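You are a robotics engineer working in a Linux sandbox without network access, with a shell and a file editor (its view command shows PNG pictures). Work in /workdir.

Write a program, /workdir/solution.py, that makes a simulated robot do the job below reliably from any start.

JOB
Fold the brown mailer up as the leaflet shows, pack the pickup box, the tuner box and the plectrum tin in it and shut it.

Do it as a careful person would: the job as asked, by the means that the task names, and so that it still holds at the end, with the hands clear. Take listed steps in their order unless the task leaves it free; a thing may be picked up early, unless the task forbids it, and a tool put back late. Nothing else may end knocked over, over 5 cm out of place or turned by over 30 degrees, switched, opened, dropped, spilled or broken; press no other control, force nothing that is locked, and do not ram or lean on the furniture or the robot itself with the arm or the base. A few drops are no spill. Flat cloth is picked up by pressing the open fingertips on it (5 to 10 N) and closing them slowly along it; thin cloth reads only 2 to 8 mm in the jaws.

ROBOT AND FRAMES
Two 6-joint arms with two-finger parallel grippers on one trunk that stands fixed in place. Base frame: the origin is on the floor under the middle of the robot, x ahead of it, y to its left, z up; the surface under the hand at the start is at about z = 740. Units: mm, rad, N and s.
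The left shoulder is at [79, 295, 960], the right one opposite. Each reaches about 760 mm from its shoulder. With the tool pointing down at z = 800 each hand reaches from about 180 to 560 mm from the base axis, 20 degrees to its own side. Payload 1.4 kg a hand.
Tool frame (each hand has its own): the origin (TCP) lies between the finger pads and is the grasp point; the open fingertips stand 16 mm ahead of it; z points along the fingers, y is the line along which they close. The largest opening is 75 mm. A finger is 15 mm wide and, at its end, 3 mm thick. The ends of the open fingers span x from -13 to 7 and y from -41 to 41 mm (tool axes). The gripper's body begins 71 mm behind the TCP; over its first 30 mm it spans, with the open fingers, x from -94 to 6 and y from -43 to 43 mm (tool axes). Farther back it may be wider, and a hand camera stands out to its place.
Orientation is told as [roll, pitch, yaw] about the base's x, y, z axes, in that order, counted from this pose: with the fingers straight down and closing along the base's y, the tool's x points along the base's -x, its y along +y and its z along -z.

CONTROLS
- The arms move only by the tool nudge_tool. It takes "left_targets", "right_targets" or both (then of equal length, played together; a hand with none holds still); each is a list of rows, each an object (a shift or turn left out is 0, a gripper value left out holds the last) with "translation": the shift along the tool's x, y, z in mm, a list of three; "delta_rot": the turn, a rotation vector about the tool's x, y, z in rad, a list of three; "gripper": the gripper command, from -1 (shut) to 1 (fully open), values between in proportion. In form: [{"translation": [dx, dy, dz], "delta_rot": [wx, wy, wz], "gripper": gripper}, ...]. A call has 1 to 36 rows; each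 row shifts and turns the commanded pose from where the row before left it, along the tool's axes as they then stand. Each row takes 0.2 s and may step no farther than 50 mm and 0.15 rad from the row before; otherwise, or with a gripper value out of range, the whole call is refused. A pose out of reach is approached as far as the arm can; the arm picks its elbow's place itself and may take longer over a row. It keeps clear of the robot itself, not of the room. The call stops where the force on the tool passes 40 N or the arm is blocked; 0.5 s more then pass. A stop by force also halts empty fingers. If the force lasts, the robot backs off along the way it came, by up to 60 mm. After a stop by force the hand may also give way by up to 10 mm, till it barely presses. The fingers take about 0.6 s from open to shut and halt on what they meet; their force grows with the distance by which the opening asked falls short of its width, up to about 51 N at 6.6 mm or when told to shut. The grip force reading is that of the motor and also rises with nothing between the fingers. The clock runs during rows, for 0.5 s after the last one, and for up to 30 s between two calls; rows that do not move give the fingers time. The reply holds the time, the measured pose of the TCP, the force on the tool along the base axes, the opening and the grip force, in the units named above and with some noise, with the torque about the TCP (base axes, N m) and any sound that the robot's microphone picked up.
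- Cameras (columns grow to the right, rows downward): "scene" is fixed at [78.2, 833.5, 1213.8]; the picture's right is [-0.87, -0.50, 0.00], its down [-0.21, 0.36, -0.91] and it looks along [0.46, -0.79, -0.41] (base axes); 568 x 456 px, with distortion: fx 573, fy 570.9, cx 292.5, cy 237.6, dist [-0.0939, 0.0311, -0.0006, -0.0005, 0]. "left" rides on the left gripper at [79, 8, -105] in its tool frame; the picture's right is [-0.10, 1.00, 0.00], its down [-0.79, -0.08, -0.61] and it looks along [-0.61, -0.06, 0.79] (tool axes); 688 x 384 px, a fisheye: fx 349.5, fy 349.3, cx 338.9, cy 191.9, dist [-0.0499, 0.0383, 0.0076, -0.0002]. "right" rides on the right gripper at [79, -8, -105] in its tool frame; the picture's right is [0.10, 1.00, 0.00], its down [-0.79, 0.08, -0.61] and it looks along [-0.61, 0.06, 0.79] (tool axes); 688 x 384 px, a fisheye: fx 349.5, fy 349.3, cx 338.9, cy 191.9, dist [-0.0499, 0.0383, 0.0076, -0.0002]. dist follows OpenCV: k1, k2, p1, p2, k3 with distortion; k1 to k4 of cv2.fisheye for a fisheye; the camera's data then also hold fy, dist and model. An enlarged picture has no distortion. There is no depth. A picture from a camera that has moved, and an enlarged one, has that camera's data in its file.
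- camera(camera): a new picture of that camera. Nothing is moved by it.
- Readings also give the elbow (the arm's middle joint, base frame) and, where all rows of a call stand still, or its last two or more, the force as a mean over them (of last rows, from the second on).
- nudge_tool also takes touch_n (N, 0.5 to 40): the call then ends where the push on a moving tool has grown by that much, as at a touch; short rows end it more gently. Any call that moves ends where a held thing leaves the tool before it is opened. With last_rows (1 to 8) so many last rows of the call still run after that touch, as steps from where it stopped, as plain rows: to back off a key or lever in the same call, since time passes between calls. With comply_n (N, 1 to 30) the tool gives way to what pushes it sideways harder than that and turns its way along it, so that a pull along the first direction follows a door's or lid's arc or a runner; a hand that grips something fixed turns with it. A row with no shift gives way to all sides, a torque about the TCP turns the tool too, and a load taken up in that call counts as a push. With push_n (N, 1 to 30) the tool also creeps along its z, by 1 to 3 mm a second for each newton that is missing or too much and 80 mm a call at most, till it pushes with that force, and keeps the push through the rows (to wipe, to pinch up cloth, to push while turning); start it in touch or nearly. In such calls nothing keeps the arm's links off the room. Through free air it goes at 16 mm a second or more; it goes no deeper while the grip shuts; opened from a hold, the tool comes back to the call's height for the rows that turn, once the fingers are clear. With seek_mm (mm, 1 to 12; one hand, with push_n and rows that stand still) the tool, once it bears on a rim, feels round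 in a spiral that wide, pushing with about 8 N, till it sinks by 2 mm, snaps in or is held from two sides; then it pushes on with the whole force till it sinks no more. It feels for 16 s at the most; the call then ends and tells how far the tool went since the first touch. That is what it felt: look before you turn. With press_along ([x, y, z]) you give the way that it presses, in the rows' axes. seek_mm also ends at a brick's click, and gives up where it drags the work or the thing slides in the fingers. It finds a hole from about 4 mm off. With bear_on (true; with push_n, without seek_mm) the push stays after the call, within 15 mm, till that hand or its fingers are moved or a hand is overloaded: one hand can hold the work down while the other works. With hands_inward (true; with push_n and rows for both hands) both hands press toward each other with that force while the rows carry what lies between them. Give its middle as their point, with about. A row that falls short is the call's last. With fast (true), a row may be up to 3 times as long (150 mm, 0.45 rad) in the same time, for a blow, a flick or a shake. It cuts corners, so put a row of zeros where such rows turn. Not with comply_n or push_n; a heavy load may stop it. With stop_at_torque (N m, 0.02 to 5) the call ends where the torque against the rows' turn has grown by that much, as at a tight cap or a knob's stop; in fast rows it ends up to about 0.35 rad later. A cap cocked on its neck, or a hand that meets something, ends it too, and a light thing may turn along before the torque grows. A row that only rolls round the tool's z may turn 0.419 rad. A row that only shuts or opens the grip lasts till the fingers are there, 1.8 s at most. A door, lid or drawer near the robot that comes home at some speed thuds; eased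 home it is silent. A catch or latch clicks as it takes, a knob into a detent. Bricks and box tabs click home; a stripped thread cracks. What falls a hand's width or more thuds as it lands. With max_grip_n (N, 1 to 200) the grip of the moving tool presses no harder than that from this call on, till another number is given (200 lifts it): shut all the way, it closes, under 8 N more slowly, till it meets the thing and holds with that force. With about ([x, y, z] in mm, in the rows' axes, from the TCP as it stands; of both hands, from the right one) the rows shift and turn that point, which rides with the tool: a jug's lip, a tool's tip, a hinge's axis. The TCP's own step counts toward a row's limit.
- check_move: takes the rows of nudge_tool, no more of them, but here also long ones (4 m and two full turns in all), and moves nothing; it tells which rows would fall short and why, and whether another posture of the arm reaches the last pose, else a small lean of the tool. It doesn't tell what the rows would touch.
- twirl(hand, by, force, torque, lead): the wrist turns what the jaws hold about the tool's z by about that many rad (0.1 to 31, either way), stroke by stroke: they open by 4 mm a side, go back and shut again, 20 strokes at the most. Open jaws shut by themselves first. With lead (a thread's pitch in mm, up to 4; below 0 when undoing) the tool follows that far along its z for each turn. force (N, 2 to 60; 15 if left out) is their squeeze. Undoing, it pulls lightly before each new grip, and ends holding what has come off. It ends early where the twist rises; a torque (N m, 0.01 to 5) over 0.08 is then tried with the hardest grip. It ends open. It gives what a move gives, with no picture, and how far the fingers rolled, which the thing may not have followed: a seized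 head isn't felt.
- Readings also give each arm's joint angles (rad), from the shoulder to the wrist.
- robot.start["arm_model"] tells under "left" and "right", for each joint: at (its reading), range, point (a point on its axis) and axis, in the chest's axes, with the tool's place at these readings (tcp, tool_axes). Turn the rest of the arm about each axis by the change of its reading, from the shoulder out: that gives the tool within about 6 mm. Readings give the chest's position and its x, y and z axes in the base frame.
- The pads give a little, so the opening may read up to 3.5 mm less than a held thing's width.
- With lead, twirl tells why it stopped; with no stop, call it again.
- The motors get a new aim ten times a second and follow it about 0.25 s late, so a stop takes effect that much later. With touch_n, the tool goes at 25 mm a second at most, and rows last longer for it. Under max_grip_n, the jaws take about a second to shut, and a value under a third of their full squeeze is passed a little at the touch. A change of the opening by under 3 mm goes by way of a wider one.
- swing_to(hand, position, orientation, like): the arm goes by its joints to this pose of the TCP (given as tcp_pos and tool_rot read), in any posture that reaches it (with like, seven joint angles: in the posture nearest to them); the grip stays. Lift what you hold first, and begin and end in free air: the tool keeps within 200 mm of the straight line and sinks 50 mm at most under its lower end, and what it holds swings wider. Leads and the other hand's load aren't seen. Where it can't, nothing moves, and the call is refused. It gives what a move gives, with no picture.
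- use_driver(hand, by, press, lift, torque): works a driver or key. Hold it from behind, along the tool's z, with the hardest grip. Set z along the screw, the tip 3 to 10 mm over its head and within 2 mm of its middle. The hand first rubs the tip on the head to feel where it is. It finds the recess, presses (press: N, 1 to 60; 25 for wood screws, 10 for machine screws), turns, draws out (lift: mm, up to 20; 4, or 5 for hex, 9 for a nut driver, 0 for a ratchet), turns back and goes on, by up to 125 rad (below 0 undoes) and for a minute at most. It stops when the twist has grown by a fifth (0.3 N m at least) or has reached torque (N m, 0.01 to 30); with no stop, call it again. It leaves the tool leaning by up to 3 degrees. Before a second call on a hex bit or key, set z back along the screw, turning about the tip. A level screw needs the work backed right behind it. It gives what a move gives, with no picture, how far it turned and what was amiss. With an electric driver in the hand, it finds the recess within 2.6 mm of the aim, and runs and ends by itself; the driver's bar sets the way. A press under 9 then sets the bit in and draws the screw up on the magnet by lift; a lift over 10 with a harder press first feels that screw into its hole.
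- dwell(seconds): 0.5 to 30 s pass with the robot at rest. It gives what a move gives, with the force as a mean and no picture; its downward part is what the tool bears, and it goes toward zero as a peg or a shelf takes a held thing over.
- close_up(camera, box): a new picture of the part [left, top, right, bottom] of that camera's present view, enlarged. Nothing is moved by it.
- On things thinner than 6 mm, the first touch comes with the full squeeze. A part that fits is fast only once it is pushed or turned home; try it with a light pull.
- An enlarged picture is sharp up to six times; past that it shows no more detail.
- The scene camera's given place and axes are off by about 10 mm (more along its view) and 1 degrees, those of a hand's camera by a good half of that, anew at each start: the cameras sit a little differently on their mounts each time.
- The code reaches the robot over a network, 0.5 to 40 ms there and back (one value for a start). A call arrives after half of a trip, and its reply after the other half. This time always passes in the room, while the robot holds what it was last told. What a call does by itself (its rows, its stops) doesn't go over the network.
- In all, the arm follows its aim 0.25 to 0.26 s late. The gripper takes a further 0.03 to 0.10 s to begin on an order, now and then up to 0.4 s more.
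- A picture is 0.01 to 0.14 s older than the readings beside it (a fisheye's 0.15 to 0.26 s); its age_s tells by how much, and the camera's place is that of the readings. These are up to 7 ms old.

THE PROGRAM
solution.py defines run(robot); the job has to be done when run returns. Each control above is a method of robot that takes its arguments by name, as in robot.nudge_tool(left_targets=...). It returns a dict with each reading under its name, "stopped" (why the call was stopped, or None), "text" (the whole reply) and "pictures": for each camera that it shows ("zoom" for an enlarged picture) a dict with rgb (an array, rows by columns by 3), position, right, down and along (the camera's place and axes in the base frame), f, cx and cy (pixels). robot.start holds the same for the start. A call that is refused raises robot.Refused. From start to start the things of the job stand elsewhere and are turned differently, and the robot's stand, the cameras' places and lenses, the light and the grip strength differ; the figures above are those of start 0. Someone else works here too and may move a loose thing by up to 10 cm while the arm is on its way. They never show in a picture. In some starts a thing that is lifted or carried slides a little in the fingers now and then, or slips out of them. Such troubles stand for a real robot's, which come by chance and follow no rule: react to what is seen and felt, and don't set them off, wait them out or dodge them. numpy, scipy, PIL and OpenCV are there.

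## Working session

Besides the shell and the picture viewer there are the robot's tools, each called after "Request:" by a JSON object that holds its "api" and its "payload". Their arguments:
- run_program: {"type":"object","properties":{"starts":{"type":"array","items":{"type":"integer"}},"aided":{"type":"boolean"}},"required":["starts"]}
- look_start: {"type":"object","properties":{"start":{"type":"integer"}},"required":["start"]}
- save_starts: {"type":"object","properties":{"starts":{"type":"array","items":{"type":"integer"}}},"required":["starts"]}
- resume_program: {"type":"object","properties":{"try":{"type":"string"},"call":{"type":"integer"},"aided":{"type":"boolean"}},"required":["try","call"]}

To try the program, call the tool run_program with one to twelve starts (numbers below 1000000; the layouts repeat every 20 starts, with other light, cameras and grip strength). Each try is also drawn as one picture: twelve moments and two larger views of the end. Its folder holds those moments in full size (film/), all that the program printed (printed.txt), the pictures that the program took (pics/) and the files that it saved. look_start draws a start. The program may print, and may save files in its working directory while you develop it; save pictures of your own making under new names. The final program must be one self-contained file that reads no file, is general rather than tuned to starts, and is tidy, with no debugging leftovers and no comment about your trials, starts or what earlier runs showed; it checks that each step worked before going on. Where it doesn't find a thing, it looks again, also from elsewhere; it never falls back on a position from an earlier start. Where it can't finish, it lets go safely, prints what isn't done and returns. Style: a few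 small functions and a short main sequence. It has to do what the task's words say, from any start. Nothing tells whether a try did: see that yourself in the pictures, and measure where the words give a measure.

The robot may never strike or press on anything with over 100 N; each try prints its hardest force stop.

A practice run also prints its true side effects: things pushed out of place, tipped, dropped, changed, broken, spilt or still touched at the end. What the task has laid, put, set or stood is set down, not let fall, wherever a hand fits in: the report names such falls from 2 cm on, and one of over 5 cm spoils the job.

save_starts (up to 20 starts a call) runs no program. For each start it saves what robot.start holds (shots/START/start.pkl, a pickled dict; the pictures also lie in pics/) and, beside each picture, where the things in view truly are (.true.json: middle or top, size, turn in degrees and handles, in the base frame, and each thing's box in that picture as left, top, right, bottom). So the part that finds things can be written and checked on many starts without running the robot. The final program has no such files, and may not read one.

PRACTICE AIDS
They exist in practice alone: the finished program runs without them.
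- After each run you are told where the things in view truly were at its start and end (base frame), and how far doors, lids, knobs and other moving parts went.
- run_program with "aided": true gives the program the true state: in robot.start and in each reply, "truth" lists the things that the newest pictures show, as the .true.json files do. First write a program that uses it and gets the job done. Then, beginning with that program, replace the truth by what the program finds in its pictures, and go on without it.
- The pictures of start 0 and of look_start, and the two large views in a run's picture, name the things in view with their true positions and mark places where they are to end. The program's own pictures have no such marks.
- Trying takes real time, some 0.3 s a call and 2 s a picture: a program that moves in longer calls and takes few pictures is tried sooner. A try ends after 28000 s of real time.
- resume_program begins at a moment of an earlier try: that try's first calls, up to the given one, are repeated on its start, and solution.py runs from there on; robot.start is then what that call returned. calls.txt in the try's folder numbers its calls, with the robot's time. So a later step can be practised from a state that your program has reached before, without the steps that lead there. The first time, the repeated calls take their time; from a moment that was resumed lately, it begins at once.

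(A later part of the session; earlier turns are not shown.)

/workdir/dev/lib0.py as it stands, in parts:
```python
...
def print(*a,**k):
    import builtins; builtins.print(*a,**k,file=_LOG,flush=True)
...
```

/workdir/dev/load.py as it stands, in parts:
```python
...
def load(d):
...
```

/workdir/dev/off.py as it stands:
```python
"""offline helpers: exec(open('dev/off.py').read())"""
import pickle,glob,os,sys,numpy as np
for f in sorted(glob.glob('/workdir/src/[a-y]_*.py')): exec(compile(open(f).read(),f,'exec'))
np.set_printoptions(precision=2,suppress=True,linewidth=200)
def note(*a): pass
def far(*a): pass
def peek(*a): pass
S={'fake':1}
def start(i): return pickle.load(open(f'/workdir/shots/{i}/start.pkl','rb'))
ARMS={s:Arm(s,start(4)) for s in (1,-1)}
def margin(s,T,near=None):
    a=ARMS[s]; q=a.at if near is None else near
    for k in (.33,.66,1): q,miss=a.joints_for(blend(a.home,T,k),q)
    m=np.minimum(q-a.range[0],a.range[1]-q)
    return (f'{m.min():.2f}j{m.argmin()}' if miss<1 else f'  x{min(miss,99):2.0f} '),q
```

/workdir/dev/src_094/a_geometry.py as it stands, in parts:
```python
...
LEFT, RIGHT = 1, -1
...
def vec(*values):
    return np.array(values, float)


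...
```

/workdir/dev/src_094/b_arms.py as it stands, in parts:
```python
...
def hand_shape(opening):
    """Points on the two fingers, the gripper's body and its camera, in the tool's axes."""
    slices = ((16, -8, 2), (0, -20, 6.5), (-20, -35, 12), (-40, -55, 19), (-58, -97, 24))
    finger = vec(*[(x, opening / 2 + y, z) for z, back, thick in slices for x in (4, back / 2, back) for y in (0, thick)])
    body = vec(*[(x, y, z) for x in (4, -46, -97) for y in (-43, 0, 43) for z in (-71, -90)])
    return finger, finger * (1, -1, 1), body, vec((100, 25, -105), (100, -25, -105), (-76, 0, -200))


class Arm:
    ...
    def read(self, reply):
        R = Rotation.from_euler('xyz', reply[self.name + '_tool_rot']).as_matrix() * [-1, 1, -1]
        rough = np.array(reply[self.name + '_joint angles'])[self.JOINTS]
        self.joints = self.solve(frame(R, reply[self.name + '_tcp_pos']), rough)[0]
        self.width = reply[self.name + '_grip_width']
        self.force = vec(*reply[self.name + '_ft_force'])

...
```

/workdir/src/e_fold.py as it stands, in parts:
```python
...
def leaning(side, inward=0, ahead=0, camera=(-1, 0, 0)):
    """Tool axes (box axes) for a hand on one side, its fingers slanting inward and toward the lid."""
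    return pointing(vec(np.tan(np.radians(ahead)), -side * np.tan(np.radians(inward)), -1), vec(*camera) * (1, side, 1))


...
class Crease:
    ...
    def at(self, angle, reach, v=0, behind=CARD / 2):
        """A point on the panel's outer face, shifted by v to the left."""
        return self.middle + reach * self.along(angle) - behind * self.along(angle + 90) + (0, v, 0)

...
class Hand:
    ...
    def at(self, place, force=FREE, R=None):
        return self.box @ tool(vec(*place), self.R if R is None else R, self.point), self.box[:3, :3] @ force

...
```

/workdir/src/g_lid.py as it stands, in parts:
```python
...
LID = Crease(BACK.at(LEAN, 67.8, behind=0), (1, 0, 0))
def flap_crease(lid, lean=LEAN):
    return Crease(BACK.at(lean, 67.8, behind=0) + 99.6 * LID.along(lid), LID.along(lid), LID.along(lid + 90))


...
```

View /tmp/a.png

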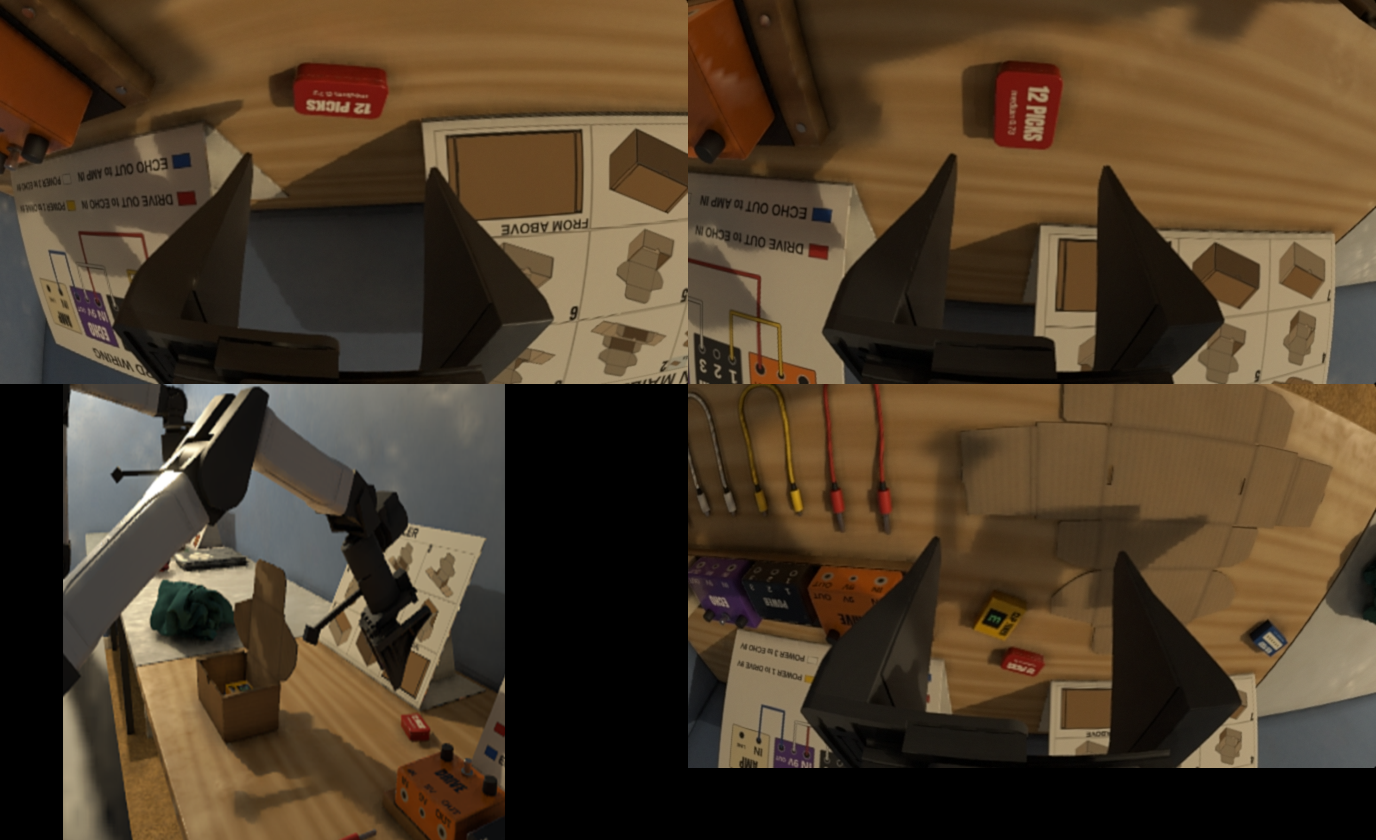

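```bash
cd /workdir && python3 - <<'E'
import json,glob
for f in glob.glob('shots/7/pics/*.true.json'):
    d=json.load(open(f))
    items=d if isinstance(d,list) else d.get('things',d)
    print(f)
    for t in (items if isinstance(items,list) else items.items()): print('  ',str(t)[:230])
    break
E
sed -n '/^class Room/,/^def /p' src/*.py | head -90
```

```text
shots/7/pics/000_scene.true.json
   {'name': 'brown mailer', 'centre': [371.0, -60.0, 741.0], 'size': [176.0, 103.0, 3.0], 'yaw': -84.0, 'tilt': 0, 'foot_top_z': [740.0, 743.0], 'box': [326, 284, 387, 319]}
   {'name': 'pickup box', 'centre': [613.0, 226.0, 749.0], 'size': [90.0, 44.0, 18.0], 'yaw': -120.0, 'tilt': 0, 'foot_top_z': [740.0, 758.0], 'box': [167, 311, 219, 338]}
   {'name': 'brown mailer inside', 'top': [374.0, -60.0, 743.0], 'size': [132.0, 76.0], 'yaw': -84.0}
   {'name': 'tuner box', 'centre': [579.0, -242.0, 748.0], 'size': [64.0, 46.0, 17.0], 'yaw': -23.0, 'tilt': 0, 'foot_top_z': [740.0, 757.0], 'box': [289, 254, 319, 269]}
   {'name': 'plectrum tin', 'centre': [673.0, -204.0, 748.0], 'size': [59.0, 39.0, 16.0], 'yaw': -109.0, 'tilt': 0, 'foot_top_z': [740.0, 756.0], 'box': [252, 253, 277, 266]}
   {'name': 'brown mailer right outer wall', 'centre': [382.0, -182.0, 741.0], 'moves': 'turns', 'axis': [-1.0, -0.1, 0.0], 'pivot': [379.0, -148.0, 741.0], 'now': -0.0, 'shut_open': [90.0, 0.0], 'box': [345, 276, 393, 291]}
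   {'name': 'brown mailer right wall top', 'centre': [386.0, -219.0, 741.0], 'moves': 'turns', 'axis': [-1.0, -0.1, 0.0], 'pivot': [386.0, -216.0, 741.0], 'now': -0.0, 'shut_open': [90.0, 0.0], 'box': [353, 275, 392, 281]}
   {'name': 'brown mailer right front ear', 'centre': [297.0, -175.0, 741.0], 'handles': [[303.0, -192.0, 741.0]], 'moves': 'turns', 'axis': [-1.0, -0.1, 0.0], 'pivot': [293.0, -153.0, 741.0], 'now': -0.0, 'shut_open': [90.0, 0.0], '
   {'name': 'brown mailer right inner wall', 'centre': [389.0, -255.0, 741.0], 'handles': [[392.0, -281.0, 741.0]], 'moves': 'turns', 'axis': [-1.0, -0.1, 0.0], 'pivot': [386.0, -222.0, 741.0], 'now': -0.0, 'shut_open': [90.0, 0.0], 
   {'name': 'brown mailer right back ear', 'centre': [465.0, -159.0, 741.0], 'handles': [[462.0, -176.0, 741.0]], 'moves': 'turns', 'axis': [-1.0, -0.1, 0.0], 'pivot': [465.0, -136.0, 741.0], 'now': 0.0, 'shut_open': [90.0, 0.0], 'bo
   {'name': 'brown mailer front wall', 'centre': [286.0, -68.0, 741.0], 'moves': 'turns', 'axis': [-0.1, 1.0, 0.0], 'pivot': [319.0, -65.0, 741.0], 'now': 0.0, 'shut_open': [90.0, 0.0], 'box': [374, 290, 418, 324]}
   {'name': 'brown mailer left front ear', 'centre': [276.0, 39.0, 741.0], 'handles': [[279.0, 56.0, 741.0]], 'moves': 'turns', 'axis': [1.0, 0.1, 0.0], 'pivot': [276.0, 16.0, 741.0], 'now': -0.0, 'shut_open': [90.0, 0.0], 'box': [37
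   {'name': 'brown mailer back wall', 'centre': [456.0, -52.0, 741.0], 'moves': 'turns', 'axis': [0.1, -1.0, 0.0], 'pivot': [422.0, -55.0, 741.0], 'now': -0.0, 'shut_open': [90.0, 0.0], 'box': [294, 281, 345, 311]}
   {'name': 'brown mailer left wall top', 'centre': [355.0, 99.0, 741.0], 'moves': 'turns', 'axis': [1.0, 0.1, 0.0], 'pivot': [355.0, 95.0, 741.0], 'now': -0.0, 'shut_open': [90.0, 0.0], 'box': [317, 324, 366, 333]}
   {'name': 'brown mailer left outer wall', 'centre': [359.0, 62.0, 741.0], 'moves': 'turns', 'axis': [1.0, 0.1, 0.0], 'pivot': [362.0, 28.0, 741.0], 'now': -0.0, 'shut_open': [90.0, 0.0], 'box': [315, 311, 374, 333]}
   {'name': 'brown mailer left inner wall', 'centre': [352.0, 135.0, 741.0], 'handles': [[349.0, 161.0, 741.0]], 'moves': 'turns', 'axis': [1.0, 0.1, 0.0], 'pivot': [355.0, 102.0, 741.0], 'now': -0.0, 'shut_open': [90.0, 0.0], 'box':
class Room:
    """The table: how much room each cell has before something that is neither wood nor card nor one of the things."""
    CELLS = grid(np.arange(100, 900, 5), np.arange(-700, 700, 5), TABLE)

    def __init__(self, views, box, things):
        votes = np.zeros(self.CELLS.shape[:2])
        for view in views:
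            w, r = view.tints()
            brown = np.where((abs(w - .15) < .25) & (abs(r - .45 * w) < .1), 1, -1.5).astype('f4') * view.clear()
            for name, T in things.items():
                cv2.fillConvexPoly(brown, cv2.convexHull(view.pixels(apply(T, corners(THINGS[name]) * 1.15)).astype('i4')), .1)
            steep = (view.pose[2, 3] - TABLE) / np.linalg.norm(self.CELLS - view.pose[:3, 3], axis=2)
            votes += np.nan_to_num(view.sample(brown, self.CELLS)) * steep ** 3
        for name, T in things.items():
            votes[outside(T, THINGS[name], self.CELLS) < 13] = 1
        labels = cv2.connectedComponents(cv2.morphologyEx((votes > 0).astype('u1'), cv2.MORPH_OPEN, np.ones((13, 13))))[1]
        free = labels == self.at(box[:3, 3], labels)
        self.room = 5 * (distance_transform_edt(free) - distance_transform_edt(~free))

    def at(self, points, values=None):
        index = np.clip(np.round((points - self.CELLS[0, 0])[..., :2] / 5).astype(int), 0, np.subtract(self.CELLS.shape[:2], 1))
        return (self.room if values is None else values)[index[..., 0], index[..., 1]]

    def lane(self):
        """The y at which to fold: near the robot's middle, with room for a hand at either end of the blank."""
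        ys = np.arange(-90, 91, 5)
        ends = grid(np.arange(310, 430, 10), np.r_[-345:-239:15, 240:291:25], TABLE)
        return max(ys, key=lambda y: np.minimum([self.at(ends + (0, y - more, 0)).min() for more in (0, 30)], 5) @ (1, .4) - .2 * abs(y - 20))


# ---------------------------------------------------------------- the lid

LEAN = 84
LID = Crease(BACK.at(LEAN, 67.8, behind=0), (1, 0, 0))


def flap_crease(lid, lean=LEAN):
```

```bash
cd /workdir && cat dev/mk.sh; cat $(ls dev/e31* src/*e31* 2>/dev/null) | head -90; cat dev/e28.py 2>/dev/null | head -30; for r in 095_start110012 095_start210008 096_start250018 096_start280010; do echo $r; grep -E '^\[[0-9]+\](above|v[0-9]+,|off flap|pressed)' runs/$r/log.txt | head -13 | sed -E 's/ l:[^r]*r:/ r:/; s/(bm|pb|tb|pt)@[^ ]* ?//g' | cut -c1-110; done
```

```text
#!/bin/bash
cd /workdir; cat src/[a-y]_*.py dev/devlib.py dev/$1.py > solution.py; python3 -m py_compile solution.py
_mv=Rig.move
def mv(s,paths,tag='',**k):
    """my own faults, to try the retries"""
    r=_mv(s,paths,tag=tag,**k); I=S.get('faults',[]); side=next(iter(paths))
    if I and I[0]=='side' and tag=='rolled':
        I.pop(0); raise Failed('INJECT side')
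    if I and (I[0],tag) in(('A','v138,115'),('C','v155,119')):
        f=I.pop(0); s.go(side,74,backed(s[side].goal,110),step=15); raise Failed('INJECT '+f)
    if I and I[0]=='L' and tag=='c76':
        I.pop(0)
        for lid,angle,force in((66,66,-4),(74,100,-3)): s.go(side,lid_hand(s,side,S['box'],lid+angle).at(flap_crease(lid).at(angle,24,side*46,0),LID.force(lid,force)),step=15,tag='L')
    if I and I[0]=='B' and tag=='v130,70':
        I.pop(0); h=Hand(s,side,S['box'],leaning(side,32,0,(0,1,0))); h.point=fingertip(h,74,False)
        h.go(74,*[h.at(LID.at(a,66,0,2),LID.force(a,3)) for a in (135,150,165,176)],step=8,tag='B'); h.go(h.at(LID.at(176,66,0,120)),step=15); raise Failed('INJECT B')
    return r
Rig.move=mv
_shut=shut
def shut(rig,bench):
    I=S.get('faults',[])
    if I and I[0]=='S':
        I.pop(0); here=bench.station; bench.station=spun(frame(p=(-30,-25,0))@here,-15); note('INJECT S'); restation(rig,bench,slack=(1,1)); bench.station=here; note('back again')
    _shut(rig,bench)
def run(robot):
    S['both']=1; t=[t for t in robot.start['truth'] if t['name']=='brown mailer'][0]['centre']
    plan={(315,-21):'B',(281,31):'A',(305,-50):'AS',(267,1):'C',(311,18):'B',(395,80):'C',(309,84):['side'],(378,131):['side']}
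    S['faults']=list(next((v for k,v in plan.items() if np.hypot(k[0]-t[0],k[1]-t[1])<2),[])); note('faults',S['faults'])
    job(robot,0,tries=4)
def run(robot): S['both']=1; job(robot,0,tries=4)
095_start110012
[460]above r:35,1,215 e0,1,2 F-3,-2,-0 w75 
[461]v114,54 r:5,-1,170 e1,-1,-1 F1,-0,1 w75 tf=70 l=18
[462]v130,70 r:-20,-1,135 e4,-1,1 F-1,-1,2 w64 tf=86 l=31
[463]v135,82 r:-20,-2,120 e4,-2,2 F2,1,3 w64 tf=93 l=37
[464]v136,95 r:-11,-0,115 e10,-0,4 F0,-1,3 w60 tf=110 l=33
[465]v136,108 r:-9,-1,111 e6,-1,5 F-4,-1,5 w54 tf=115 l=37
[466]v138,115 r:-10,-1,106 e2,-1,4 F-3,-0,5 w54 l=42
[467]v141,119 r:-11,-1,102 e2,-1,4 F-2,0,2 w54 l=50 rwt=89
[468]v147,119 r:-13,-1,92 e2,-1,1 F-2,1,2 w49 l=61
[469]v155,119 r:-13,-1,82 e3,-1,2 F-3,-1,2 w51 l=70
[470]off flap r:-20,-3,82 e3,-2,1 F-1,-2,4 w66 tf=100
[471]pressed r:-29,-3,70 e7,-3,-1 F-0,-0,4 w74 l=94 tf=85
095_start210008
[475]above r:32,-2,213 e-2,-2,-0 F-1,-2,-2 w75 
[476]v114,54 r:5,1,173 e1,1,2 F-2,-3,1 w75 tf=64 l=18
[477]v130,70 r:-21,0,136 e3,0,2 F1,-1,2 w64 tf=81 l=33
[478]v135,82 r:-23,-1,119 e2,-1,1 F-1,-0,3 w64 tf=88 l=40
[479]v136,95 r:-18,1,114 e3,1,3 F-1,0,3 w60 tf=100
[480]v136,108 r:-10,2,111 e5,2,5 F1,1,3 w58 tf=113 l=38
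[481]v138,115 r:-10,2,108 e2,2,6 F-3,-1,4 w55 tf=115 rwt=89
[483]v141,119 r:-14,3,99 e-2,3,2 F-2,0,3 w51 l=50
[484]v147,119 r:-18,3,90 e-2,3,-0 F-3,-1,4 w52 l=58
[485]v155,119 r:-18,2,80 e-2,2,-0 F-4,1,5 w51 l=67
[486]off flap r:-20,-1,79 e3,-1,-2 F-1,-1,4 w66 tf=106
[487]pressed r:-25,-2,72 e11,-2,1 F1,1,5 w74 l=87 tf=92
096_start250018
[490]above r:39,-3,211 e-2,-3,1 F-1,-1,-1 w75 
[491]v114,54 r:9,1,172 e5,1,1 F3,-0,2 w75 tf=62 l=20
[492]v130,70 r:-19,2,136 e5,2,2 F1,-1,2 w64 tf=79 l=36
[493]v135,82 r:-21,1,119 e3,1,1 F-2,0,1 w64 tf=90 l=39
[494]v136,95 r:-15,3,113 e6,3,3 F-1,-0,2 w60 tf=102
[495]v136,108 r:-9,3,109 e7,3,3 F-4,-1,3 w55 tf=115
[496]v138,115 r:-11,3,103 e2,3,1 F-2,1,4 w55 l=45
[568]above r:38,-1,210 e-3,-1,0 F-2,-0,-0 w75 
[569]v114,54 r:9,-1,171 e5,-1,-1 F1,0,1 w75 tf=67 l=19
[570]v130,70 r:-15,-1,135 e9,-1,1 F1,0,2 w64 tf=89 l=31
[571]v135,82 r:-13,-0,121 e11,-0,3 F-2,-1,2 w64 tf=102
[572]v136,95 r:-1,2,118 e19,2,8 F-2,-2,2 w60 tf=115 l=21
[573]v136,108 r:-1,1,116 e14,1,10 F-1,-1,4 w60 l=23
096_start280010
[468]above r:42,-2,211 e1,-2,1 F-5,-4,-2 w74 
[469]v114,54 r:7,0,170 e2,0,-1 F-0,-1,2 w74 tf=64 l=21
[470]v130,70 r:-22,1,133 e2,1,-1 F1,-1,2 w64 tf=78 l=38
[471]v135,82 r:-25,0,119 e-0,0,1 F2,3,2 w64 tf=83 l=45
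[472]v136,95 r:-21,2,111 e0,2,1 F-1,0,2 w60 tf=95
[473]v136,108 r:-13,2,107 e2,2,1 F-6,-3,2 w58 tf=109
[474]v138,115 r:-11,2,105 e1,2,3 F-2,1,1 w58 tf=115 l=40
[476]v141,119 r:-14,3,99 e-1,2,2 F-2,1,4 w51 l=51
[477]v147,119 r:-17,3,92 e-1,3,1 F-2,0,5 w51 l=57
[478]v155,119 r:-18,2,81 e-2,2,1 F-4,-2,2 w56 tf=112 l=65
[516]above r:41,0,213 e-1,0,3 F-1,-1,-0 w75 
[517]v114,54 r:5,-1,167 e1,-1,-5 F4,4,1 w75 tf=73 l=20
[518]v130,70 r:-19,-1,130 e4,-1,-4 F1,0,1 w64 tf=88 l=34
```

```bash
cd /workdir && cat > /tmp/cage.py <<'E'
exec(open('dev/off.py').read())
side=RIGHT
def cage(lid,angle,ahead,opening,reach=44):
    R=leaning(side,32,ahead,(0,1,0)); sg=np.sign(R[0,1])
    front=vec(0,-sg*opening/2,16); P=flap_crease(lid,91).at(angle,reach,0,2)
    t=P-R@front
    f1,f2,body,_=hand_shape(opening)
    rear=np.array([(x,sg*opening/2,z) for z,b in((16,-8),(8,-14),(0,-20),(-10,-27),(-20,-35),(-40,-55),(-58,-70)) for x in (4,b)])
    W=rear@R.T+t
    h=LID.at(0,0,0,0)
    out=[]
    for p in W:
        d=p-h; r=np.hypot(d[0],d[2]); a=np.degrees(np.arctan2(d[2],d[0]))+np.degrees(1.5/r)
        if r<101: out.append((a,r))
    a,r=max(out) if out else (0,0)
    # with the lid at a: the flap angle and reach of the front finger
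    c=flap_crease(a,91).at(0,0,0,0); d=P-c
    return f'lid>={a:.0f} (at r={r:.0f}) reach {np.hypot(d[0],d[2]):.0f} flap {np.degrees(np.arctan2(d[2],d[0]))%360-a+2:.0f}  finger {P[0]:.0f},{P[2]:.0f} tcp {t[0]:.0f},{t[2]:.0f}'
import sys
for st in eval(sys.argv[1]): print(st,cage(*st))
E
python3 /tmp/cage.py "((114,54,0,74),(130,70,3,64),(135,82,6,64),(136,95,9,60),(136,108,13,55),(138,115,16,55),(141,119,19,51),(147,119,24,51),(155,119,29,52),(128,70,3,60),(132,82,6,60),(133,95,9,57),(133,108,13,53),(135,115,16,52),(140,119,19,51))"; grep -n "flap" src/c_model.py | head
```

```text
(114, 54, 0, 74) lid>=0 (at r=0) reach 209 flap 153  finger -33,171 tcp 4,185
(130, 70, 3, 64) lid>=129 (at r=82) reach 46 flap 71  finger -56,132 tcp -24,148
(135, 82, 6, 64) lid>=137 (at r=72) reach 41 flap 79  finger -56,115 tcp -26,132
(136, 95, 9, 60) lid>=140 (at r=66) reach 38 flap 91  finger -51,106 tcp -23,124
(136, 108, 13, 55) lid>=140 (at r=62) reach 37 flap 106  finger -42,100 tcp -19,119
(138, 115, 16, 55) lid>=140 (at r=58) reach 41 flap 114  finger -38,94 tcp -16,115
(141, 119, 19, 51) lid>=145 (at r=58) reach 38 flap 119  finger -37,89 tcp -17,110
(147, 119, 24, 51) lid>=150 (at r=58) reach 39 flap 119  finger -38,80 tcp -21,103
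(155, 119, 29, 52) lid>=158 (at r=56) reach 39 flap 119  finger -39,67 tcp -23,92
(128, 70, 3, 60) lid>=128 (at r=86) reach 43 flap 69  finger -53,136 tcp -24,151
(132, 82, 6, 60) lid>=135 (at r=77) reach 40 flap 78  finger -54,120 tcp -26,137
(133, 95, 9, 57) lid>=137 (at r=70) reach 37 flap 90  finger -49,111 tcp -23,129
(133, 108, 13, 53) lid>=137 (at r=66) reach 37 flap 106  finger -41,105 tcp -18,124
(135, 115, 16, 52) lid>=138 (at r=62) reach 39 flap 114  finger -37,99 tcp -16,119
(140, 119, 19, 51) lid>=143 (at r=59) reach 39 flap 119  finger -36,91 tcp -17,112
16:              'flap': ('lid', (218.9, 0), (1, 0), mirrored([(218.9, 72.3), (263, 72.3), (275, 66), (280.5, 55)]))}
```

```bash
cd /workdir && for f in runs/08[89]*/log.txt runs/09*/log.txt; do grep -B1 -m1 '^== shutting the lid' $f | head -1 | grep -oE 'look \[[^]]*\]' | tr -d '\n'; echo -n ' '; done | sed 's/look //g' | fold -w 200; echo; grep -n -E '^==|look|TROUBLE|FAR|INJECT|back again' runs/096_start250018/log.txt | sed -n '/shutting the lid 0/,$p' | cut -c1-130 | head -50
```

```text
 [396.  69.  -4.] [395.   21.5  -0.3] [389.5  28.5  -2.7] [379.  -33.5  -0.7] [383.  72.  -1.] [381.5   8.5  -3.7] [400.5  86.   -7.3] [395.5  70.   -3. ] [394.5 -29.5  -3.7]  [378.5  51.5   0. ]     
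[387.5  18.5  -2.7]   [388.  -25.5   0. ]  [399.   86.   -3.7] [383.5  98.   -3. ] [382.  96.  -0.] [387.   24.5  -3.3] [377.  -21.    0.7] [391.   55.5  -0.7] [377.   29.5  -3.7] [387.5 -29.   -5.3] 
[397.5 -63.   -3.7] [378.   70.   -2.7] [388.   34.   -4.7] [381.   -2.   -3.3] [390.   70.   -1.3] [390.   68.   -0.3] [395.   32.5  -2.3] [376.   53.    2.3] [389.5  69.   -1.3] [394.   63.5  -1.7] 
 [403.   53.5  -4. ] [380.   64.5  -0.7] [383.5  32.   -3. ] [382.5 -16.    0.3] [383.5  68.   -1.3] [385.5  35.   -3.7] [406.5  80.5  -4.7]   [386.5 -15.5  -1.3] [378.5 -15.5  -2. ] [376.   14.   -1.
3] 
290:== shutting the lid 0 991.7
294:[475]look [383.  -23.    0.7] q29 | err [-2.  -3.4  0.1]
300:   FAR 1 right [435.9 -82.9 909.9] 2.2 [ 0.3  0.6  2.6 -1.5  0.8 -1.5]
304:   FAR 1 right [354.2 -83.8 898. ] 6.9 [ 0.4  0.4  2.9 -1.5  0.9 -1.5]
309:[489]look [383.  -22.   -0.3] q27 b=90 l=12 f=44 | err [-1.  -1.4  0.1]
318:TROUBLE INJECT A
320:[511]look [382.5 -24.5   0. ] q30 l=22 f=59 | err [-1.5 -1.9  0.4]
321:== shutting the lid 1 1059.9
322:INJECT S
326:[517]look [392.5 -18.5  -3.7] q31 rw=67 | err [ 0.6 -0.9 -0.3] rw:172
329:[521]look [359.5 -48.  -16.3] q30 l=24 | err [-0.7 -0.3  0.1] rw:172
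331:[527]look [359.  -49.5 -16.3] q29 b=88 l=27 rw=100 | err [-0.8 -1.9  0.1]
332:back again
337:[533]look [365.  -48.  -19.7] q31 rw=70 | err [-0.8 -1.5 -0.3] rw:172
341:[537]look [395.5 -23.   -2.3] q30 | err [ 1.5 -0.4  0.1] rw:172
345:[541]look [385.  -20.5   0. ] q31 | err [ 1.  -1.9  0.4] rw:172
347:   FAR 1 right [ 398.4 -196.3  897. ] 3.3 [-0.1  0.3  2.1  0.7  0.5 -2. ]
348:[547]look [383.5 -20.    0. ] q29 l=22 lw=101 rw=97 | err [-0.5 -1.4  0.4]
351:[553]look [382.  -21.   -0.3] q28 rw=101 | err [-2.  -0.4  0.1]
357:   FAR 1 right [433.9 -81.8 909.9] 2.8 [ 0.3  0.6  2.6 -1.5  0.9 -1.5]
361:   FAR 2 right [352.1 -81.3 898. ] 7.6 [ 0.5  0.4  2.9 -1.5  1.  -1.5]
366:[567]look [382.  -25.5  -1.3] q27 l=8 f=47 | err [-2.  -3.9 -0.9]
381:[589]look [369.5 -28.5  -8. ] q31 l=22 f=53 | err [-0.3 -1.8  0.4]
382:== shutting the lid 2 1186.7
385:[595]look [369.  -33.5  -7.7] q32 | err [-0.7 -2.9  0.7]
386:   FAR 2 right [ 317.6 -156.2  927.9] 8.5 [ 0.2 -0.5  3.  -0.5  0.8 -1.4]
391:   FAR 1 right [ 412.7 -100.4  909.9] 9.0 [ 0.4  0.4  2.8 -1.5  1.  -1.5]
395:   FAR 2 right [331.7 -89.5 898. ] 39.7 [ 0.6  0.3  3.  -1.5  1.2 -1.4]
397:TROUBLE the right hand cannot reach [332. -90. 898.]
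403:   FAR 3 right [ 334.3 -115.   916.1] 15.6 [ 0.4 -0.   3.  -1.1  1.  -1.4]
404:   FAR 5 right [ 308.4 -157.1  953.5] 16.9 [ 0.2 -0.7  3.  -0.3  0.8 -1.5]
405:[616]look [369.  -31.5  -8.7] q30 l=5 f=66 | err [ 0.1 -1.7 -0.3]
406:== shutting the lid 3 1229.3
409:[622]look [367. -37.  -8.] q30 rw=105 | err [-2.8 -2.7  0.4]
414:   FAR 1 right [ 410.3 -104.2  909.9] 9.5 [ 0.4  0.4  2.8 -1.5  1.  -1.5]
417:   FAR 1 right [346.3 -95.2 909.7] 8.5 [ 0.5  0.3  3.  -1.5  1.2 -1.3]
419:   FAR 2 right [329.3 -92.8 898. ] 31.6 [ 0.6  0.3  3.  -1.5  1.2 -1.4]
421:TROUBLE the right hand cannot reach [329. -93. 898.]
426:   FAR 2 right [ 335.9 -119.4  916.3] 15.8 [ 0.4 -0.   3.  -1.1  1.  -1.4]
427:   FAR 5 right [ 309.9 -161.5  953.6] 16.5 [ 0.2 -0.7  3.  -0.3  0.8 -1.5]
428:[643]look [368.  -36.   -8.3] q30 f=72 rw=101 | err [-1.  -1.4  0.1]
```

```bash
cd /workdir && sed -n '/== the front wall 0/,/== the left ears/p' runs/096_start300000/log.txt | cut -c1-220; sed -n '/^def hold_down/,/^def /p;/^def let_up/,/^def /p;/^def fold_front/,/^def /p' src/e_fold.py
```

```text
== the front wall 0 305.4
[185] l:29,5,17 e-0,-0,2 F-1,1,0 w0 r:-84,-170,170 e-1,2,0 F-0,-0,0 w75 bm@380,98,746,-1,5 bw=73
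[186] l:25,9,2 e-4,3,-1 F1,1,22 w0 r:-84,-170,170 e-1,2,0 F-0,0,-1 w75 bm@380,99,741,-1,0 bw=67 l=-0
[187]hold l:22,7,2 e-7,1,-2 F2,-0,20 w0 r:-84,-170,170 e-1,2,0 F0,-0,0 w75 bm@380,98,741,-1,0
[190]look [377.5  98.   -0.7] q39 b=61 | err [-0.8  1.2  0.6] lbe:-12 rbe:-12
[192]a45 l:22,8,2 e-6,1,-2 F2,0,21 w0 r:-69,-22,50 e1,5,1 F-5,-0,-0 w45 fw=47
[193]front l:33,-0,10 e0,0,0 F2,0,1 w0 r:-56,-34,63 e0,0,0 F-1,-0,1 w24 bm@402,104,745,1,4 fw=49
   STOP stopped in row 7 (left hand): the force on the tool passed its limit at 40 N (the readings are from after the stop); the commanded pose is now the measured one ['stops so far: 1, the hardest at 40 N', 'stopped in
TROUBLE stopped in row 7 (left hand): the force on the tool passed its limit at 40 N (the readings are from after the stop); the commanded pose is now the mea
[196] l:20,24,25 e-12,3,-7 F0,-1,-1 w0 r:-54,-35,63 e2,-1,0 F1,1,0 w23 bm@405,105,748,2,7 fw=43
[198] l:23,56,91 e-9,2,-8 F4,-0,-1 w0 r:-54,-35,63 e2,-1,0 F0,1,1 w23 bm@406,105,748,2,7
[199] l:23,56,91 e-9,2,-8 F1,-1,-1 w0 r:-51,-37,63 e3,-2,0 F-0,0,1 w38 bm@408,104,741,3,0 fw=40 bw=70
[207]look [405.5 103.    3.3] q32 f=39 b=65 | err [-0.7  0.4  0.6] lbe:-11 rbe:-11
== the front wall 1 342.2
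   FAR 1 left [493.5 281.6 895.9] 8.5 [-0.2  0.9  1.1  1.5  0.5 -1.8]
[209]gripped l:88,67,110 e-5,-1,3 F-0,1,2 w2 r:-121,-169,171 e1,-0,1 F1,2,0 w75 bm@419,103,742,3,0 l=8 bw=74
[210]stood l:62,67,115 e-1,-1,-0 F2,2,-1 w2 r:-121,-169,171 e1,-0,1 F1,-0,-0 w75 bm@404,103,742,3,1 l=1 bw=82
[213]look [403.  101.5   3. ] q35 b=77 | err [ 0.7 -0.2  0.3] lbe:-11 rbe:-11
[214]dragged l:47,57,116 e-0,1,1 F1,0,0 w2 r:-92,-165,170 e-1,-1,0 F-0,-0,-1 w75 bm@386,94,743,1,1
[217]look [386.   93.    0.3] q35 | err [ 1.8  0.2 -0.4] lbe:-11 rbe:-11
[218] l:65,158,156 e-1,-1,-1 F-2,-1,-0 w44 r:-91,-172,169 e-0,0,-1 F1,0,1 w75 bm@386,94,742,1,0
   FAR 1 left [452.3 269.4 905.5] 8.3 [-0.2  0.7  1.4  1.5  0.5 -1.9]
[223]look [384.   94.    0.3] q35 l=3 lw=1 | err [-0.2  1.2 -0.4] lbe:-11 rbe:-11
[224] l:27,8,14 e-2,2,-1 F-4,1,1 w0 r:-85,-172,171 e-1,-2,1 F-1,-1,-1 w75 bm@387,94,746,1,5 bw=74
[225] l:25,11,2 e-4,5,-1 F-1,1,24 w0 r:-85,-172,171 e-1,-2,1 F-1,-0,-0 w75 bm@387,94,741,1,0 bw=68
[226]hold l:22,10,2 e-7,4,-2 F3,1,21 w0 r:-85,-172,171 e-1,-2,1 F0,0,0 w75 
[227] l:22,10,2 e-7,4,-2 F3,1,22 w0 r:-86,-170,171 e0,-0,1 F-1,-1,0 w75 bm@386,94,741,1,0
[229]look [384.5  94.    0.3] q38 b=65 | err [ 0.3  1.2 -0.4] lbe:-11 rbe:-11
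[231]a45 l:21,10,2 e-7,4,-2 F2,-0,21 w0 r:-52,-21,57 e18,6,8 F-2,1,-2 w45 fw=64
[232]front l:21,10,2 e-7,4,-2 F3,0,22 w0 r:-5,-64,39 e-6,3,-1 F-5,1,4 w24 bm@387,94,741,1,0 rfe=-3 fw=136 lfe=-3
[234]off l:21,10,2 e-7,4,-2 F2,0,21 w0 r:-62,-67,113 e-0,1,-3 F1,2,-1 w31 fw=82 rfe=-1 lfe=-1
[235] l:28,8,7 e-0,2,3 F-2,0,1 w0 r:-62,-67,112 e-0,1,-3 F1,1,0 w31 bm@387,94,742,1,0
[236] l:25,9,10 e-3,3,-5 F-0,-1,-2 w0 r:-62,-67,112 e-0,1,-3 F-1,0,-0 w31 bm@387,94,741,1,0
[242]look [385.5  92.5   1. ] q33 f=83 | err [ 0.3 -0.3  0.3] lbe:-11 rbe:-11
== the left ears 0 425.5
def hold_down(rig, side, box, place, inward=25, ahead=0, opening=0, force=21, brace=FREE, entry=None):
    """Press the fingertips on the card, so that the other hand can work on it; gives the way out again.

    With an entry the hand comes down at that u, leaning away from the lid, whose top edge its wrist would meet.
    """
    R = leaning(side, inward, ahead, (0, 1, 0))
    tilted, over = (R, place) if entry is None else (leaning(side, inward, 16, (0, 1, 0)), (entry, place[1]))
    hand = Hand(rig, side, box, R, lowest_tip(R, opening))
    way = [(*hand.at((*over, 105), R=tilted), 0), (*hand.at((*over, 16), R=tilted), 0), (*hand.at((*place, 13)), opening)]
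    hand.go(*way)
    hand.go(hand.at((*place, CARD - 1)), force * DOWN, step=10)
    hand.go((force - np.clip(rig[side].force[2] - 21, 0, 5)) * DOWN + brace, step=10, tag='hold')
    return side, way[::-1]


def let_up(rig, hold):
def let_up(rig, hold):
    side, way = hold
    rig.go(side, FREE, step=12)
    rig.go(side, way[0], step=12)
    rig.go(side, *way[1:])


def carry(rig, side, moves, **options):
def fold_front(rig, side, box):
    """Hook a finger under the front wall's edge and push the wall far over."""
    R = leaning(side, 30, 20, (0, 1, 0))
    hand = Hand(rig, side, box, R)

    def at(angle, reach, opening, v, force=FREE):
        hand.point = lowest_pad(R, opening)
        return *hand.at(FRONT.at(angle, reach, side * v), force), opening

    hand.go((*hand.at((-100, side * 110, 110)), 60), at(30, 85, 60, 24), at(4, 76, 60, 24))
    hand.go(at(4, 63, 60, 24, vec(4, 0, 0)), at(12, 61, 60, 24, vec(5, 0, 1)), at(25, 58, 55, 24, vec(5, 0, 1)),
            at(45, 55, 45, 30, vec(4, 0, 1)), step=8, tag='a45')
    hand.go(*[at(angle, 53, 24, v, FRONT.force(angle, force)) for angle, v, force in ((70, 48, 2.5), (95, 64, 2.5), (120, 70, 3), (143, 70, 6))],
            step=12, rest=3, tag='front')
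    set_crease(rig)
    hand.go(at(135, 55, 24, 70), at(110, 58, 30, 70), at(90, 60, 30, 70), at(78, 62, 30, 70), at(78, 110, 30, 70), step=20, tag='off')


def hold_wall(rig, side, box, angles):
```

```bash
cd /workdir && for f in runs/09[456]*/log.txt; do echo -n "${f:5:18} "; sed -n '/== the front wall 0/,/== the left ears/p' $f | grep -m3 -E '^\[[0-9]+\](hold|bear)|STOP' | sed -E 's/ r:.*//' | cut -c1-70 | paste -sd'|'; done
```

```text
094_start1001/log. [210]hold l:23,9,3 e-6,3,-1 F-1,2,21 w0
094_start123456/lo [192]hold l:23,9,2 e-5,4,-2 F1,0,20 w0
094_start298009/lo [192]hold l:22,5,2 e-7,-1,-2 F1,0,21 w0
094_start310000/lo [169]hold l:22,6,2 e-7,0,-1 F3,-0,18 w0
094_start421002/lo [171]hold l:21,9,3 e-8,3,-1 F2,1,21 w0
094_start532003/lo [214]hold l:20,7,2 e-9,1,-1 F2,-1,19 w0
094_start800014/lo [165]hold l:21,8,-0 e-8,2,-4 F1,-0,20 w0
094_start865006/lo [171]hold l:21,10,2 e-8,4,-2 F1,-1,20 w0
094_start976007/lo [171]hold l:19,9,1 e-10,3,-3 F3,0,19 w0
095_start110012/lo [170]hold l:19,8,3 e-10,2,-1 F2,1,21 w0
095_start120013/lo [192]hold l:18,7,1 e-11,1,-2 F2,-1,18 w0
095_start130015/lo [174]hold l:20,9,4 e-9,3,-0 F1,1,23 w0
095_start140017/lo [174]hold l:22,8,1 e-7,2,-3 F2,0,21 w0
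095_start150018/lo [174]hold l:22,10,2 e-7,4,-2 F1,1,23 w0
095_start160019/lo [192]hold l:21,8,1 e-8,2,-3 F2,-1,19 w0
095_start170009/lo [192]hold l:21,7,2 e-7,1,-2 F4,-1,21 w0
095_start180003/lo [224]hold l:21,7,3 e-8,1,-1 F3,-1,20 w0
095_start190006/lo [171]hold l:21,8,2 e-8,2,-2 F3,-1,22 w0
095_start200010/lo [151]hold l:22,7,1 e-7,1,-3 F2,0,21 w0
095_start210008/lo [180]hold l:24,11,4 e-4,5,0 F-0,2,21 w0
095_start220016/lo [192]hold l:26,9,2 e-3,3,-2 F2,-0,20 w0
096_start210008/lo [162]hold l:24,9,4 e-4,3,-0 F1,3,22 w0
096_start230015/lo [174]hold l:21,8,4 e-7,2,-0 F1,0,20 w0
096_start240017/lo [192]hold l:21,8,1 e-7,2,-3 F5,-1,20 w0
096_start250018/lo [174]hold l:23,9,3 e-6,3,-1 F2,0,19 w0
096_start260009/lo [192]hold l:22,6,2 e-7,1,-2 F4,-0,20 w0
096_start270003/lo [210]hold l:21,7,2 e-7,1,-1 F2,-0,20 w0
096_start280010/lo [183]hold l:21,7,1 e-8,2,-2 F5,-1,21 w0
096_start290016/lo [192]hold l:25,8,3 e-4,2,-1 F2,1,20 w0
096_start300000/lo [187]hold l:22,7,2 e-7,1,-2 F2,-0,20 w0|   STOP stopped in row 7 (left hand): the force on the tool passed its|[226]hold l:22,10,2 e-7,4,-2 F3,1,21 w0
096_start320012/lo [170]hold l:21,8,3 e-8,2,-1 F2,1,18 w0
096_start330014/lo [162]hold l:22,9,0 e-6,3,-3 F2,-0,19 w0
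096_start40007/log [174]hold l:23,9,1 e-6,3,-2 F2,-1,20 w0
```

```bash
cd /workdir && for f in runs/09[456]*/log.txt; do echo -n "${f:14:6} "; sed -n '/== the front wall 0/,/== the left ears/p' $f | grep -m2 -E '^\[[0-9]+\](a45|front)' | sed -E 's/^\[[0-9]+\]//; s/ l:[^F]*F/ F/; s/ w0 / /; s/(rfe|lfe|bw|rbe|lbe)=[-0-9]* ?//g' | cut -c1-95 | paste -sd'|'; done; ls runs/096_start300000/*.png; sed -n '/^def lowest_pad/,/^def /p;/^def lowest_tip/,/^def /p;/^def leaning/,/^def /p' src/*.py
```

```text
1001/l a45 F0,1,22 r:-69,-22,52 e2,5,3 F-4,-0,-1 w45 fw=48|front F1,2,21 r:-3,-68,42 e-4,-0,2 F-4,0,4 w24 bm@374,-22,741,1,0 fw=136 
123456 a45 F2,1,21 r:-69,-21,51 e2,6,2 F-3,4,-3 w46 fw=48|front F2,-0,20 r:-4,-64,42 e-5,3,2 F-5,1,3 w25 fw=136 
298009 a45 F1,-1,22 r:-71,-24,52 e-0,3,4 F-4,0,-1 w45 fw=48|front F2,-1,21 r:-6,-67,41 e-6,0,1 F-4,1,3 w24 bm@381,79,741,0,0 fw=136 
310000 a45 F3,0,19 r:-73,-20,53 e-2,7,4 F-4,1,-0 w45 bm@376,99,741,0,0 fw=47|front F3,-0,19 r:-4,-67,42 e-4,1,2 F-5,1,4 w24 fw=137 
421002 a45 F0,1,21 r:-75,-18,49 e-4,9,0 F-3,4,-1 w46 fw=41|front F2,1,21 r:-2,-64,42 e-3,3,2 F-4,-0,5 w24 bm@368,84,741,3,0 fw=137 
532003 a45 F2,-0,19 r:-69,-20,51 e2,7,2 F-3,2,-3 w46 fw=48|front F2,-0,19 r:-4,-66,42 e-4,1,2 F-5,-0,4 w24 bm@383,29,741,-1,0 fw=137 
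800014 a45 F1,-0,19 r:-66,-20,51 e5,7,2 F-2,3,-4 w46 fw=50|front F2,-2,19 r:-4,-62,39 e-4,5,-1 F-4,1,4 w24 bm@383,-37,741,1,0 fw=136 
865006 a45 F2,-1,20 r:-74,-20,49 e-3,7,1 F-5,1,-0 w45 fw=45|front F1,-2,21 r:-2,-63,44 e-3,4,3 F-4,1,5 w24 bm@375,51,741,2,0 fw=137 
976007 a45 F2,-0,19 r:-75,-22,48 e-4,5,-1 F-4,3,-3 w46 fw=42|front F3,-0,20 r:-6,-66,41 e-6,1,1 F-4,0,5 w24 bm@389,9,741,1,0 fw=136 l=-0
110012 a45 F2,-0,20 r:-67,-22,52 e3,5,3 F-2,1,-3 w46 fw=52|front F2,0,19 r:-8,-69,38 e-8,-2,-2 F-4,-0,6 w25 bm@378,-26,741,-3,0 fw=137 l=-0
120013 a45 F2,0,17 r:-64,-20,52 e6,8,3 F-2,1,-3 w46 fw=51|front F2,-1,18 r:-11,-66,39 e-11,1,-1 F-6,-0,10 w26 bm@389,-69,741,-2,0 fw=128
130015 a45 F1,-0,22 r:-65,-20,54 e5,7,5 F-3,2,-0 w46 fw=52|front F1,1,22 r:-6,-66,40 e-6,1,-0 F-4,-1,5 w24 bm@373,56,741,1,0 fw=136 
140017 a45 F2,0,22 r:-66,-20,52 e4,7,3 F-3,1,-1 w46 fw=49|front F3,-0,20 r:-4,-64,41 e-4,3,1 F-5,0,4 w25 bm@384,29,741,-1,0 fw=136 
150018 a45 F2,1,21 r:-64,-20,52 e6,7,4 F-4,1,-3 w46 fw=52|front F1,-1,21 r:-7,-67,38 e-7,-0,-2 F-5,0,5 w24 bm@362,-17,741,-1,0 fw=136 
160019 a45 F3,-2,20 r:-69,-18,52 e2,8,4 F-5,1,-2 w46 fw=46|front F3,-2,20 r:-3,-65,42 e-4,2,2 F-4,-0,4 w24 bm@383,65,741,-1,0 fw=136 
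170009 a45 F3,-1,20 r:-74,-19,49 e-3,8,0 F-7,1,-1 w46 fw=43|front F3,-2,20 r:-5,-63,41 e-5,4,1 F-4,1,5 w25 fw=137 
180003 a45 F2,-1,20 r:-70,-20,50 e1,7,1 F-4,0,-2 w46 fw=46|front F2,-1,19 r:-10,-69,37 e-10,-1,-3 F-5,-0,7 w25 bm@379,30,741,0,0 fw=134
190006 a45 F2,0,20 r:-69,-21,52 e2,6,3 F-5,0,-0 w46 bm@373,54,741,3,0 fw=50|front F3,-1,20 r:-3,-66,42 e-3,1,2 F-5,-0,5 w24 bm@373,53,741,3,0 fw=137 
200010 a45 F2,-1,22 r:-69,-23,53 e1,4,4 F-3,1,-1 w46 fw=47|front F3,-0,20 r:-5,-68,40 e-6,-0,-0 F-4,1,4 w24 fw=135 
210008 a45 F-1,2,22 r:-64,-20,55 e7,7,6 F-2,1,-2 w45 fw=55|front F-0,0,22 r:-7,-68,39 e-7,-1,-1 F-5,0,4 w25 bm@371,62,741,-1,0 fw=136 l=-0
220016 a45 F3,-1,22 r:-72,-19,50 e-1,8,1 F-6,0,-1 w45 bm@370,80,741,-1,0 fw=45|front F2,-1,21 r:-5,-69,40 e-5,-2,0 F-5,-0,7 w24 bm@370,79,741,-1,0 fw=138 
210008 a45 F0,2,22 r:-65,-23,53 e5,5,5 F-3,1,-3 w46 bm@370,65,741,-2,0 fw=52|front F0,1,20 r:-3,-68,41 e-4,-1,1 F-4,0,4 w24 bm@370,64,741,-1,0 fw=136 
230015 a45 F2,-0,18 r:-66,-21,52 e4,6,3 F-3,1,-2 w46 bm@370,51,741,1,0 fw=53|front F2,0,19 r:-8,-68,39 e-9,-0,-1 F-5,-1,5 w24 bm@370,50,741,2,0 fw=137 
240017 a45 F3,-1,21 r:-69,-21,52 e2,6,4 F-4,1,-3 w45 bm@381,30,741,-1,0 fw=48|front F3,-1,20 r:-2,-64,44 e-3,3,4 F-4,-1,5 w24 fw=136 
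250018 a45 F0,1,21 r:-74,-22,48 e-3,5,-0 F-4,2,-3 w46 fw=44|front F1,0,19 r:-5,-66,39 e-5,1,-1 F-5,-1,5 w24 bm@366,-21,741,-1,0 fw=137 
260009 a45 F3,-1,21 r:-66,-20,51 e5,7,2 F-2,1,-3 w45 fw=49|front F4,-1,19 r:-7,-68,39 e-7,-1,-1 F-6,-1,6 w25 bm@383,77,741,-1,0 fw=135 
270003 a45 F2,0,22 r:-66,-21,50 e5,6,1 F-3,2,-3 w45 fw=51|front F3,-0,21 r:-8,-66,38 e-8,1,-2 F-7,-2,8 w24 bm@383,26,741,0,0 fw=136 
280010 a45 F3,-1,21 r:-64,-20,54 e6,7,6 F-1,2,-2 w45 fw=54|front F2,-1,20 r:-5,-67,41 e-5,0,1 F-4,-0,5 w24 bm@386,65,741,-2,0 fw=136 
290016 a45 F2,1,19 r:-72,-21,50 e-1,6,2 F-4,1,-2 w46 bm@372,85,741,0,0 fw=44|front F2,1,20 r:-1,-65,44 e-2,3,4 F-4,-0,5 w24 bm@372,84,741,0,0 fw=136 
300000 a45 F2,0,21 r:-69,-22,50 e1,5,1 F-5,-0,-0 w45 fw=47|front F2,0,1 r:-56,-34,63 e0,0,0 F-1,-0,1 w24 bm@402,104,745,1,4 fw=49
320012 a45 F1,0,18 r:-65,-21,51 e5,6,3 F-6,-1,-1 w46 fw=52|front F2,-0,19 r:-7,-66,38 e-8,1,-2 F-5,1,5 w25 bm@383,-21,741,0,0 fw=136 
330014 a45 F1,-0,17 r:-66,-21,52 e5,6,3 F-3,0,-3 w46 fw=53|front F1,-0,19 r:-9,-68,36 e-9,-1,-3 F-4,0,6 w24 bm@378,-35,741,0,0 fw=135 
40007/ a45 F2,-1,20 r:-70,-22,50 e1,5,2 F-5,0,0 w46 bm@393,7,741,1,0 fw=46|front F3,-1,19 r:-13,-68,38 e-13,-1,-2 F-6,-0,7 w25 fw=127
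runs/096_start300000/film.png
runs/096_start300000/s194_trouble.png
runs/096_start300000/s316_trouble.png
runs/096_start300000/s454_end.png
def leaning(side, inward=0, ahead=0, camera=(-1, 0, 0)):
    """Tool axes (box axes) for a hand on one side, its fingers slanting inward and toward the lid."""
    return pointing(vec(np.tan(np.radians(ahead)), -side * np.tan(np.radians(inward)), -1), vec(*camera) * (1, side, 1))


def lowest_tip(R, opening):
def lowest_tip(R, opening):
    """The corner of the fingertips that is nearest to the table."""
    corners = vec(*[(x, y * (opening / 2 + 2), 16) for x in (-7, 3) for y in (-1, 1)])
    heights = corners @ R[2]
    return corners[heights < heights.min() + .5].mean(0)


def lowest_pad(R, opening):
def lowest_pad(R, opening):
    """The lowest point of the edge that ends the lower finger's pad."""
    corners = vec(*[(x, y * opening / 2, 16) for x in (-7, 3) for y in (-1, 1)])
    heights = corners @ R[2]
    return corners[heights < heights.min() + .5].mean(0)


class Crease:
    """A hinge in the box's axes: its middle, the way that its panel runs when unfolded, and the way that it rises."""

    def __init__(self, middle, flat, rising=(0, 0, 1)):
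        self.middle, self.flat, self.rising = vec(*middle), vec(*flat), vec(*rising)

    def along(self, angle):
        return self.flat * cos(angle) + self.rising * sin(angle)

    def at(self, angle, reach, v=0, behind=CARD / 2):
        """A point on the panel's outer face, shifted by v to the left."""
        return self.middle + reach * self.along(angle) - behind * self.along(angle + 90) + (0, v, 0)

    def force(self, angle, onward):
        return onward * self.along(angle + 90)

    def turned(self, box, angle):
        """The move of the room that turns the panel by an angle."""
        return box @ hinge(self.middle, np.cross(self.flat, self.rising), angle) @ inverse(box)


FRONT, BACK = Crease((-51.5, 0, 1.5), (-1, 0, 0)), Crease((51.5, 0, 1.5), (1, 0, 0))


class Hand:
    """A hand that works on the box with one point of its fingers, in the box's axes."""

    def __init__(self, rig, side, box, R, point=TIP):
        self.rig, self.side, self.box, self.R, self.point = rig, side, box, R, vec(*point)

    def at(self, place, force=FREE, R=None):
        return self.box @ tool(vec(*place), self.R if R is None else R, self.point), self.box[:3, :3] @ force

    def go(self, *path, **options):
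        return self.rig.go(self.side, *path, **options)

    @property
    def place(self):
        return apply(inverse(self.box) @ self.rig[self.side].pose, self.point)


def hold_down(rig, side, box, place, inward=25, ahead=0, opening=0, force=21, brace=FREE, entry=None):
```

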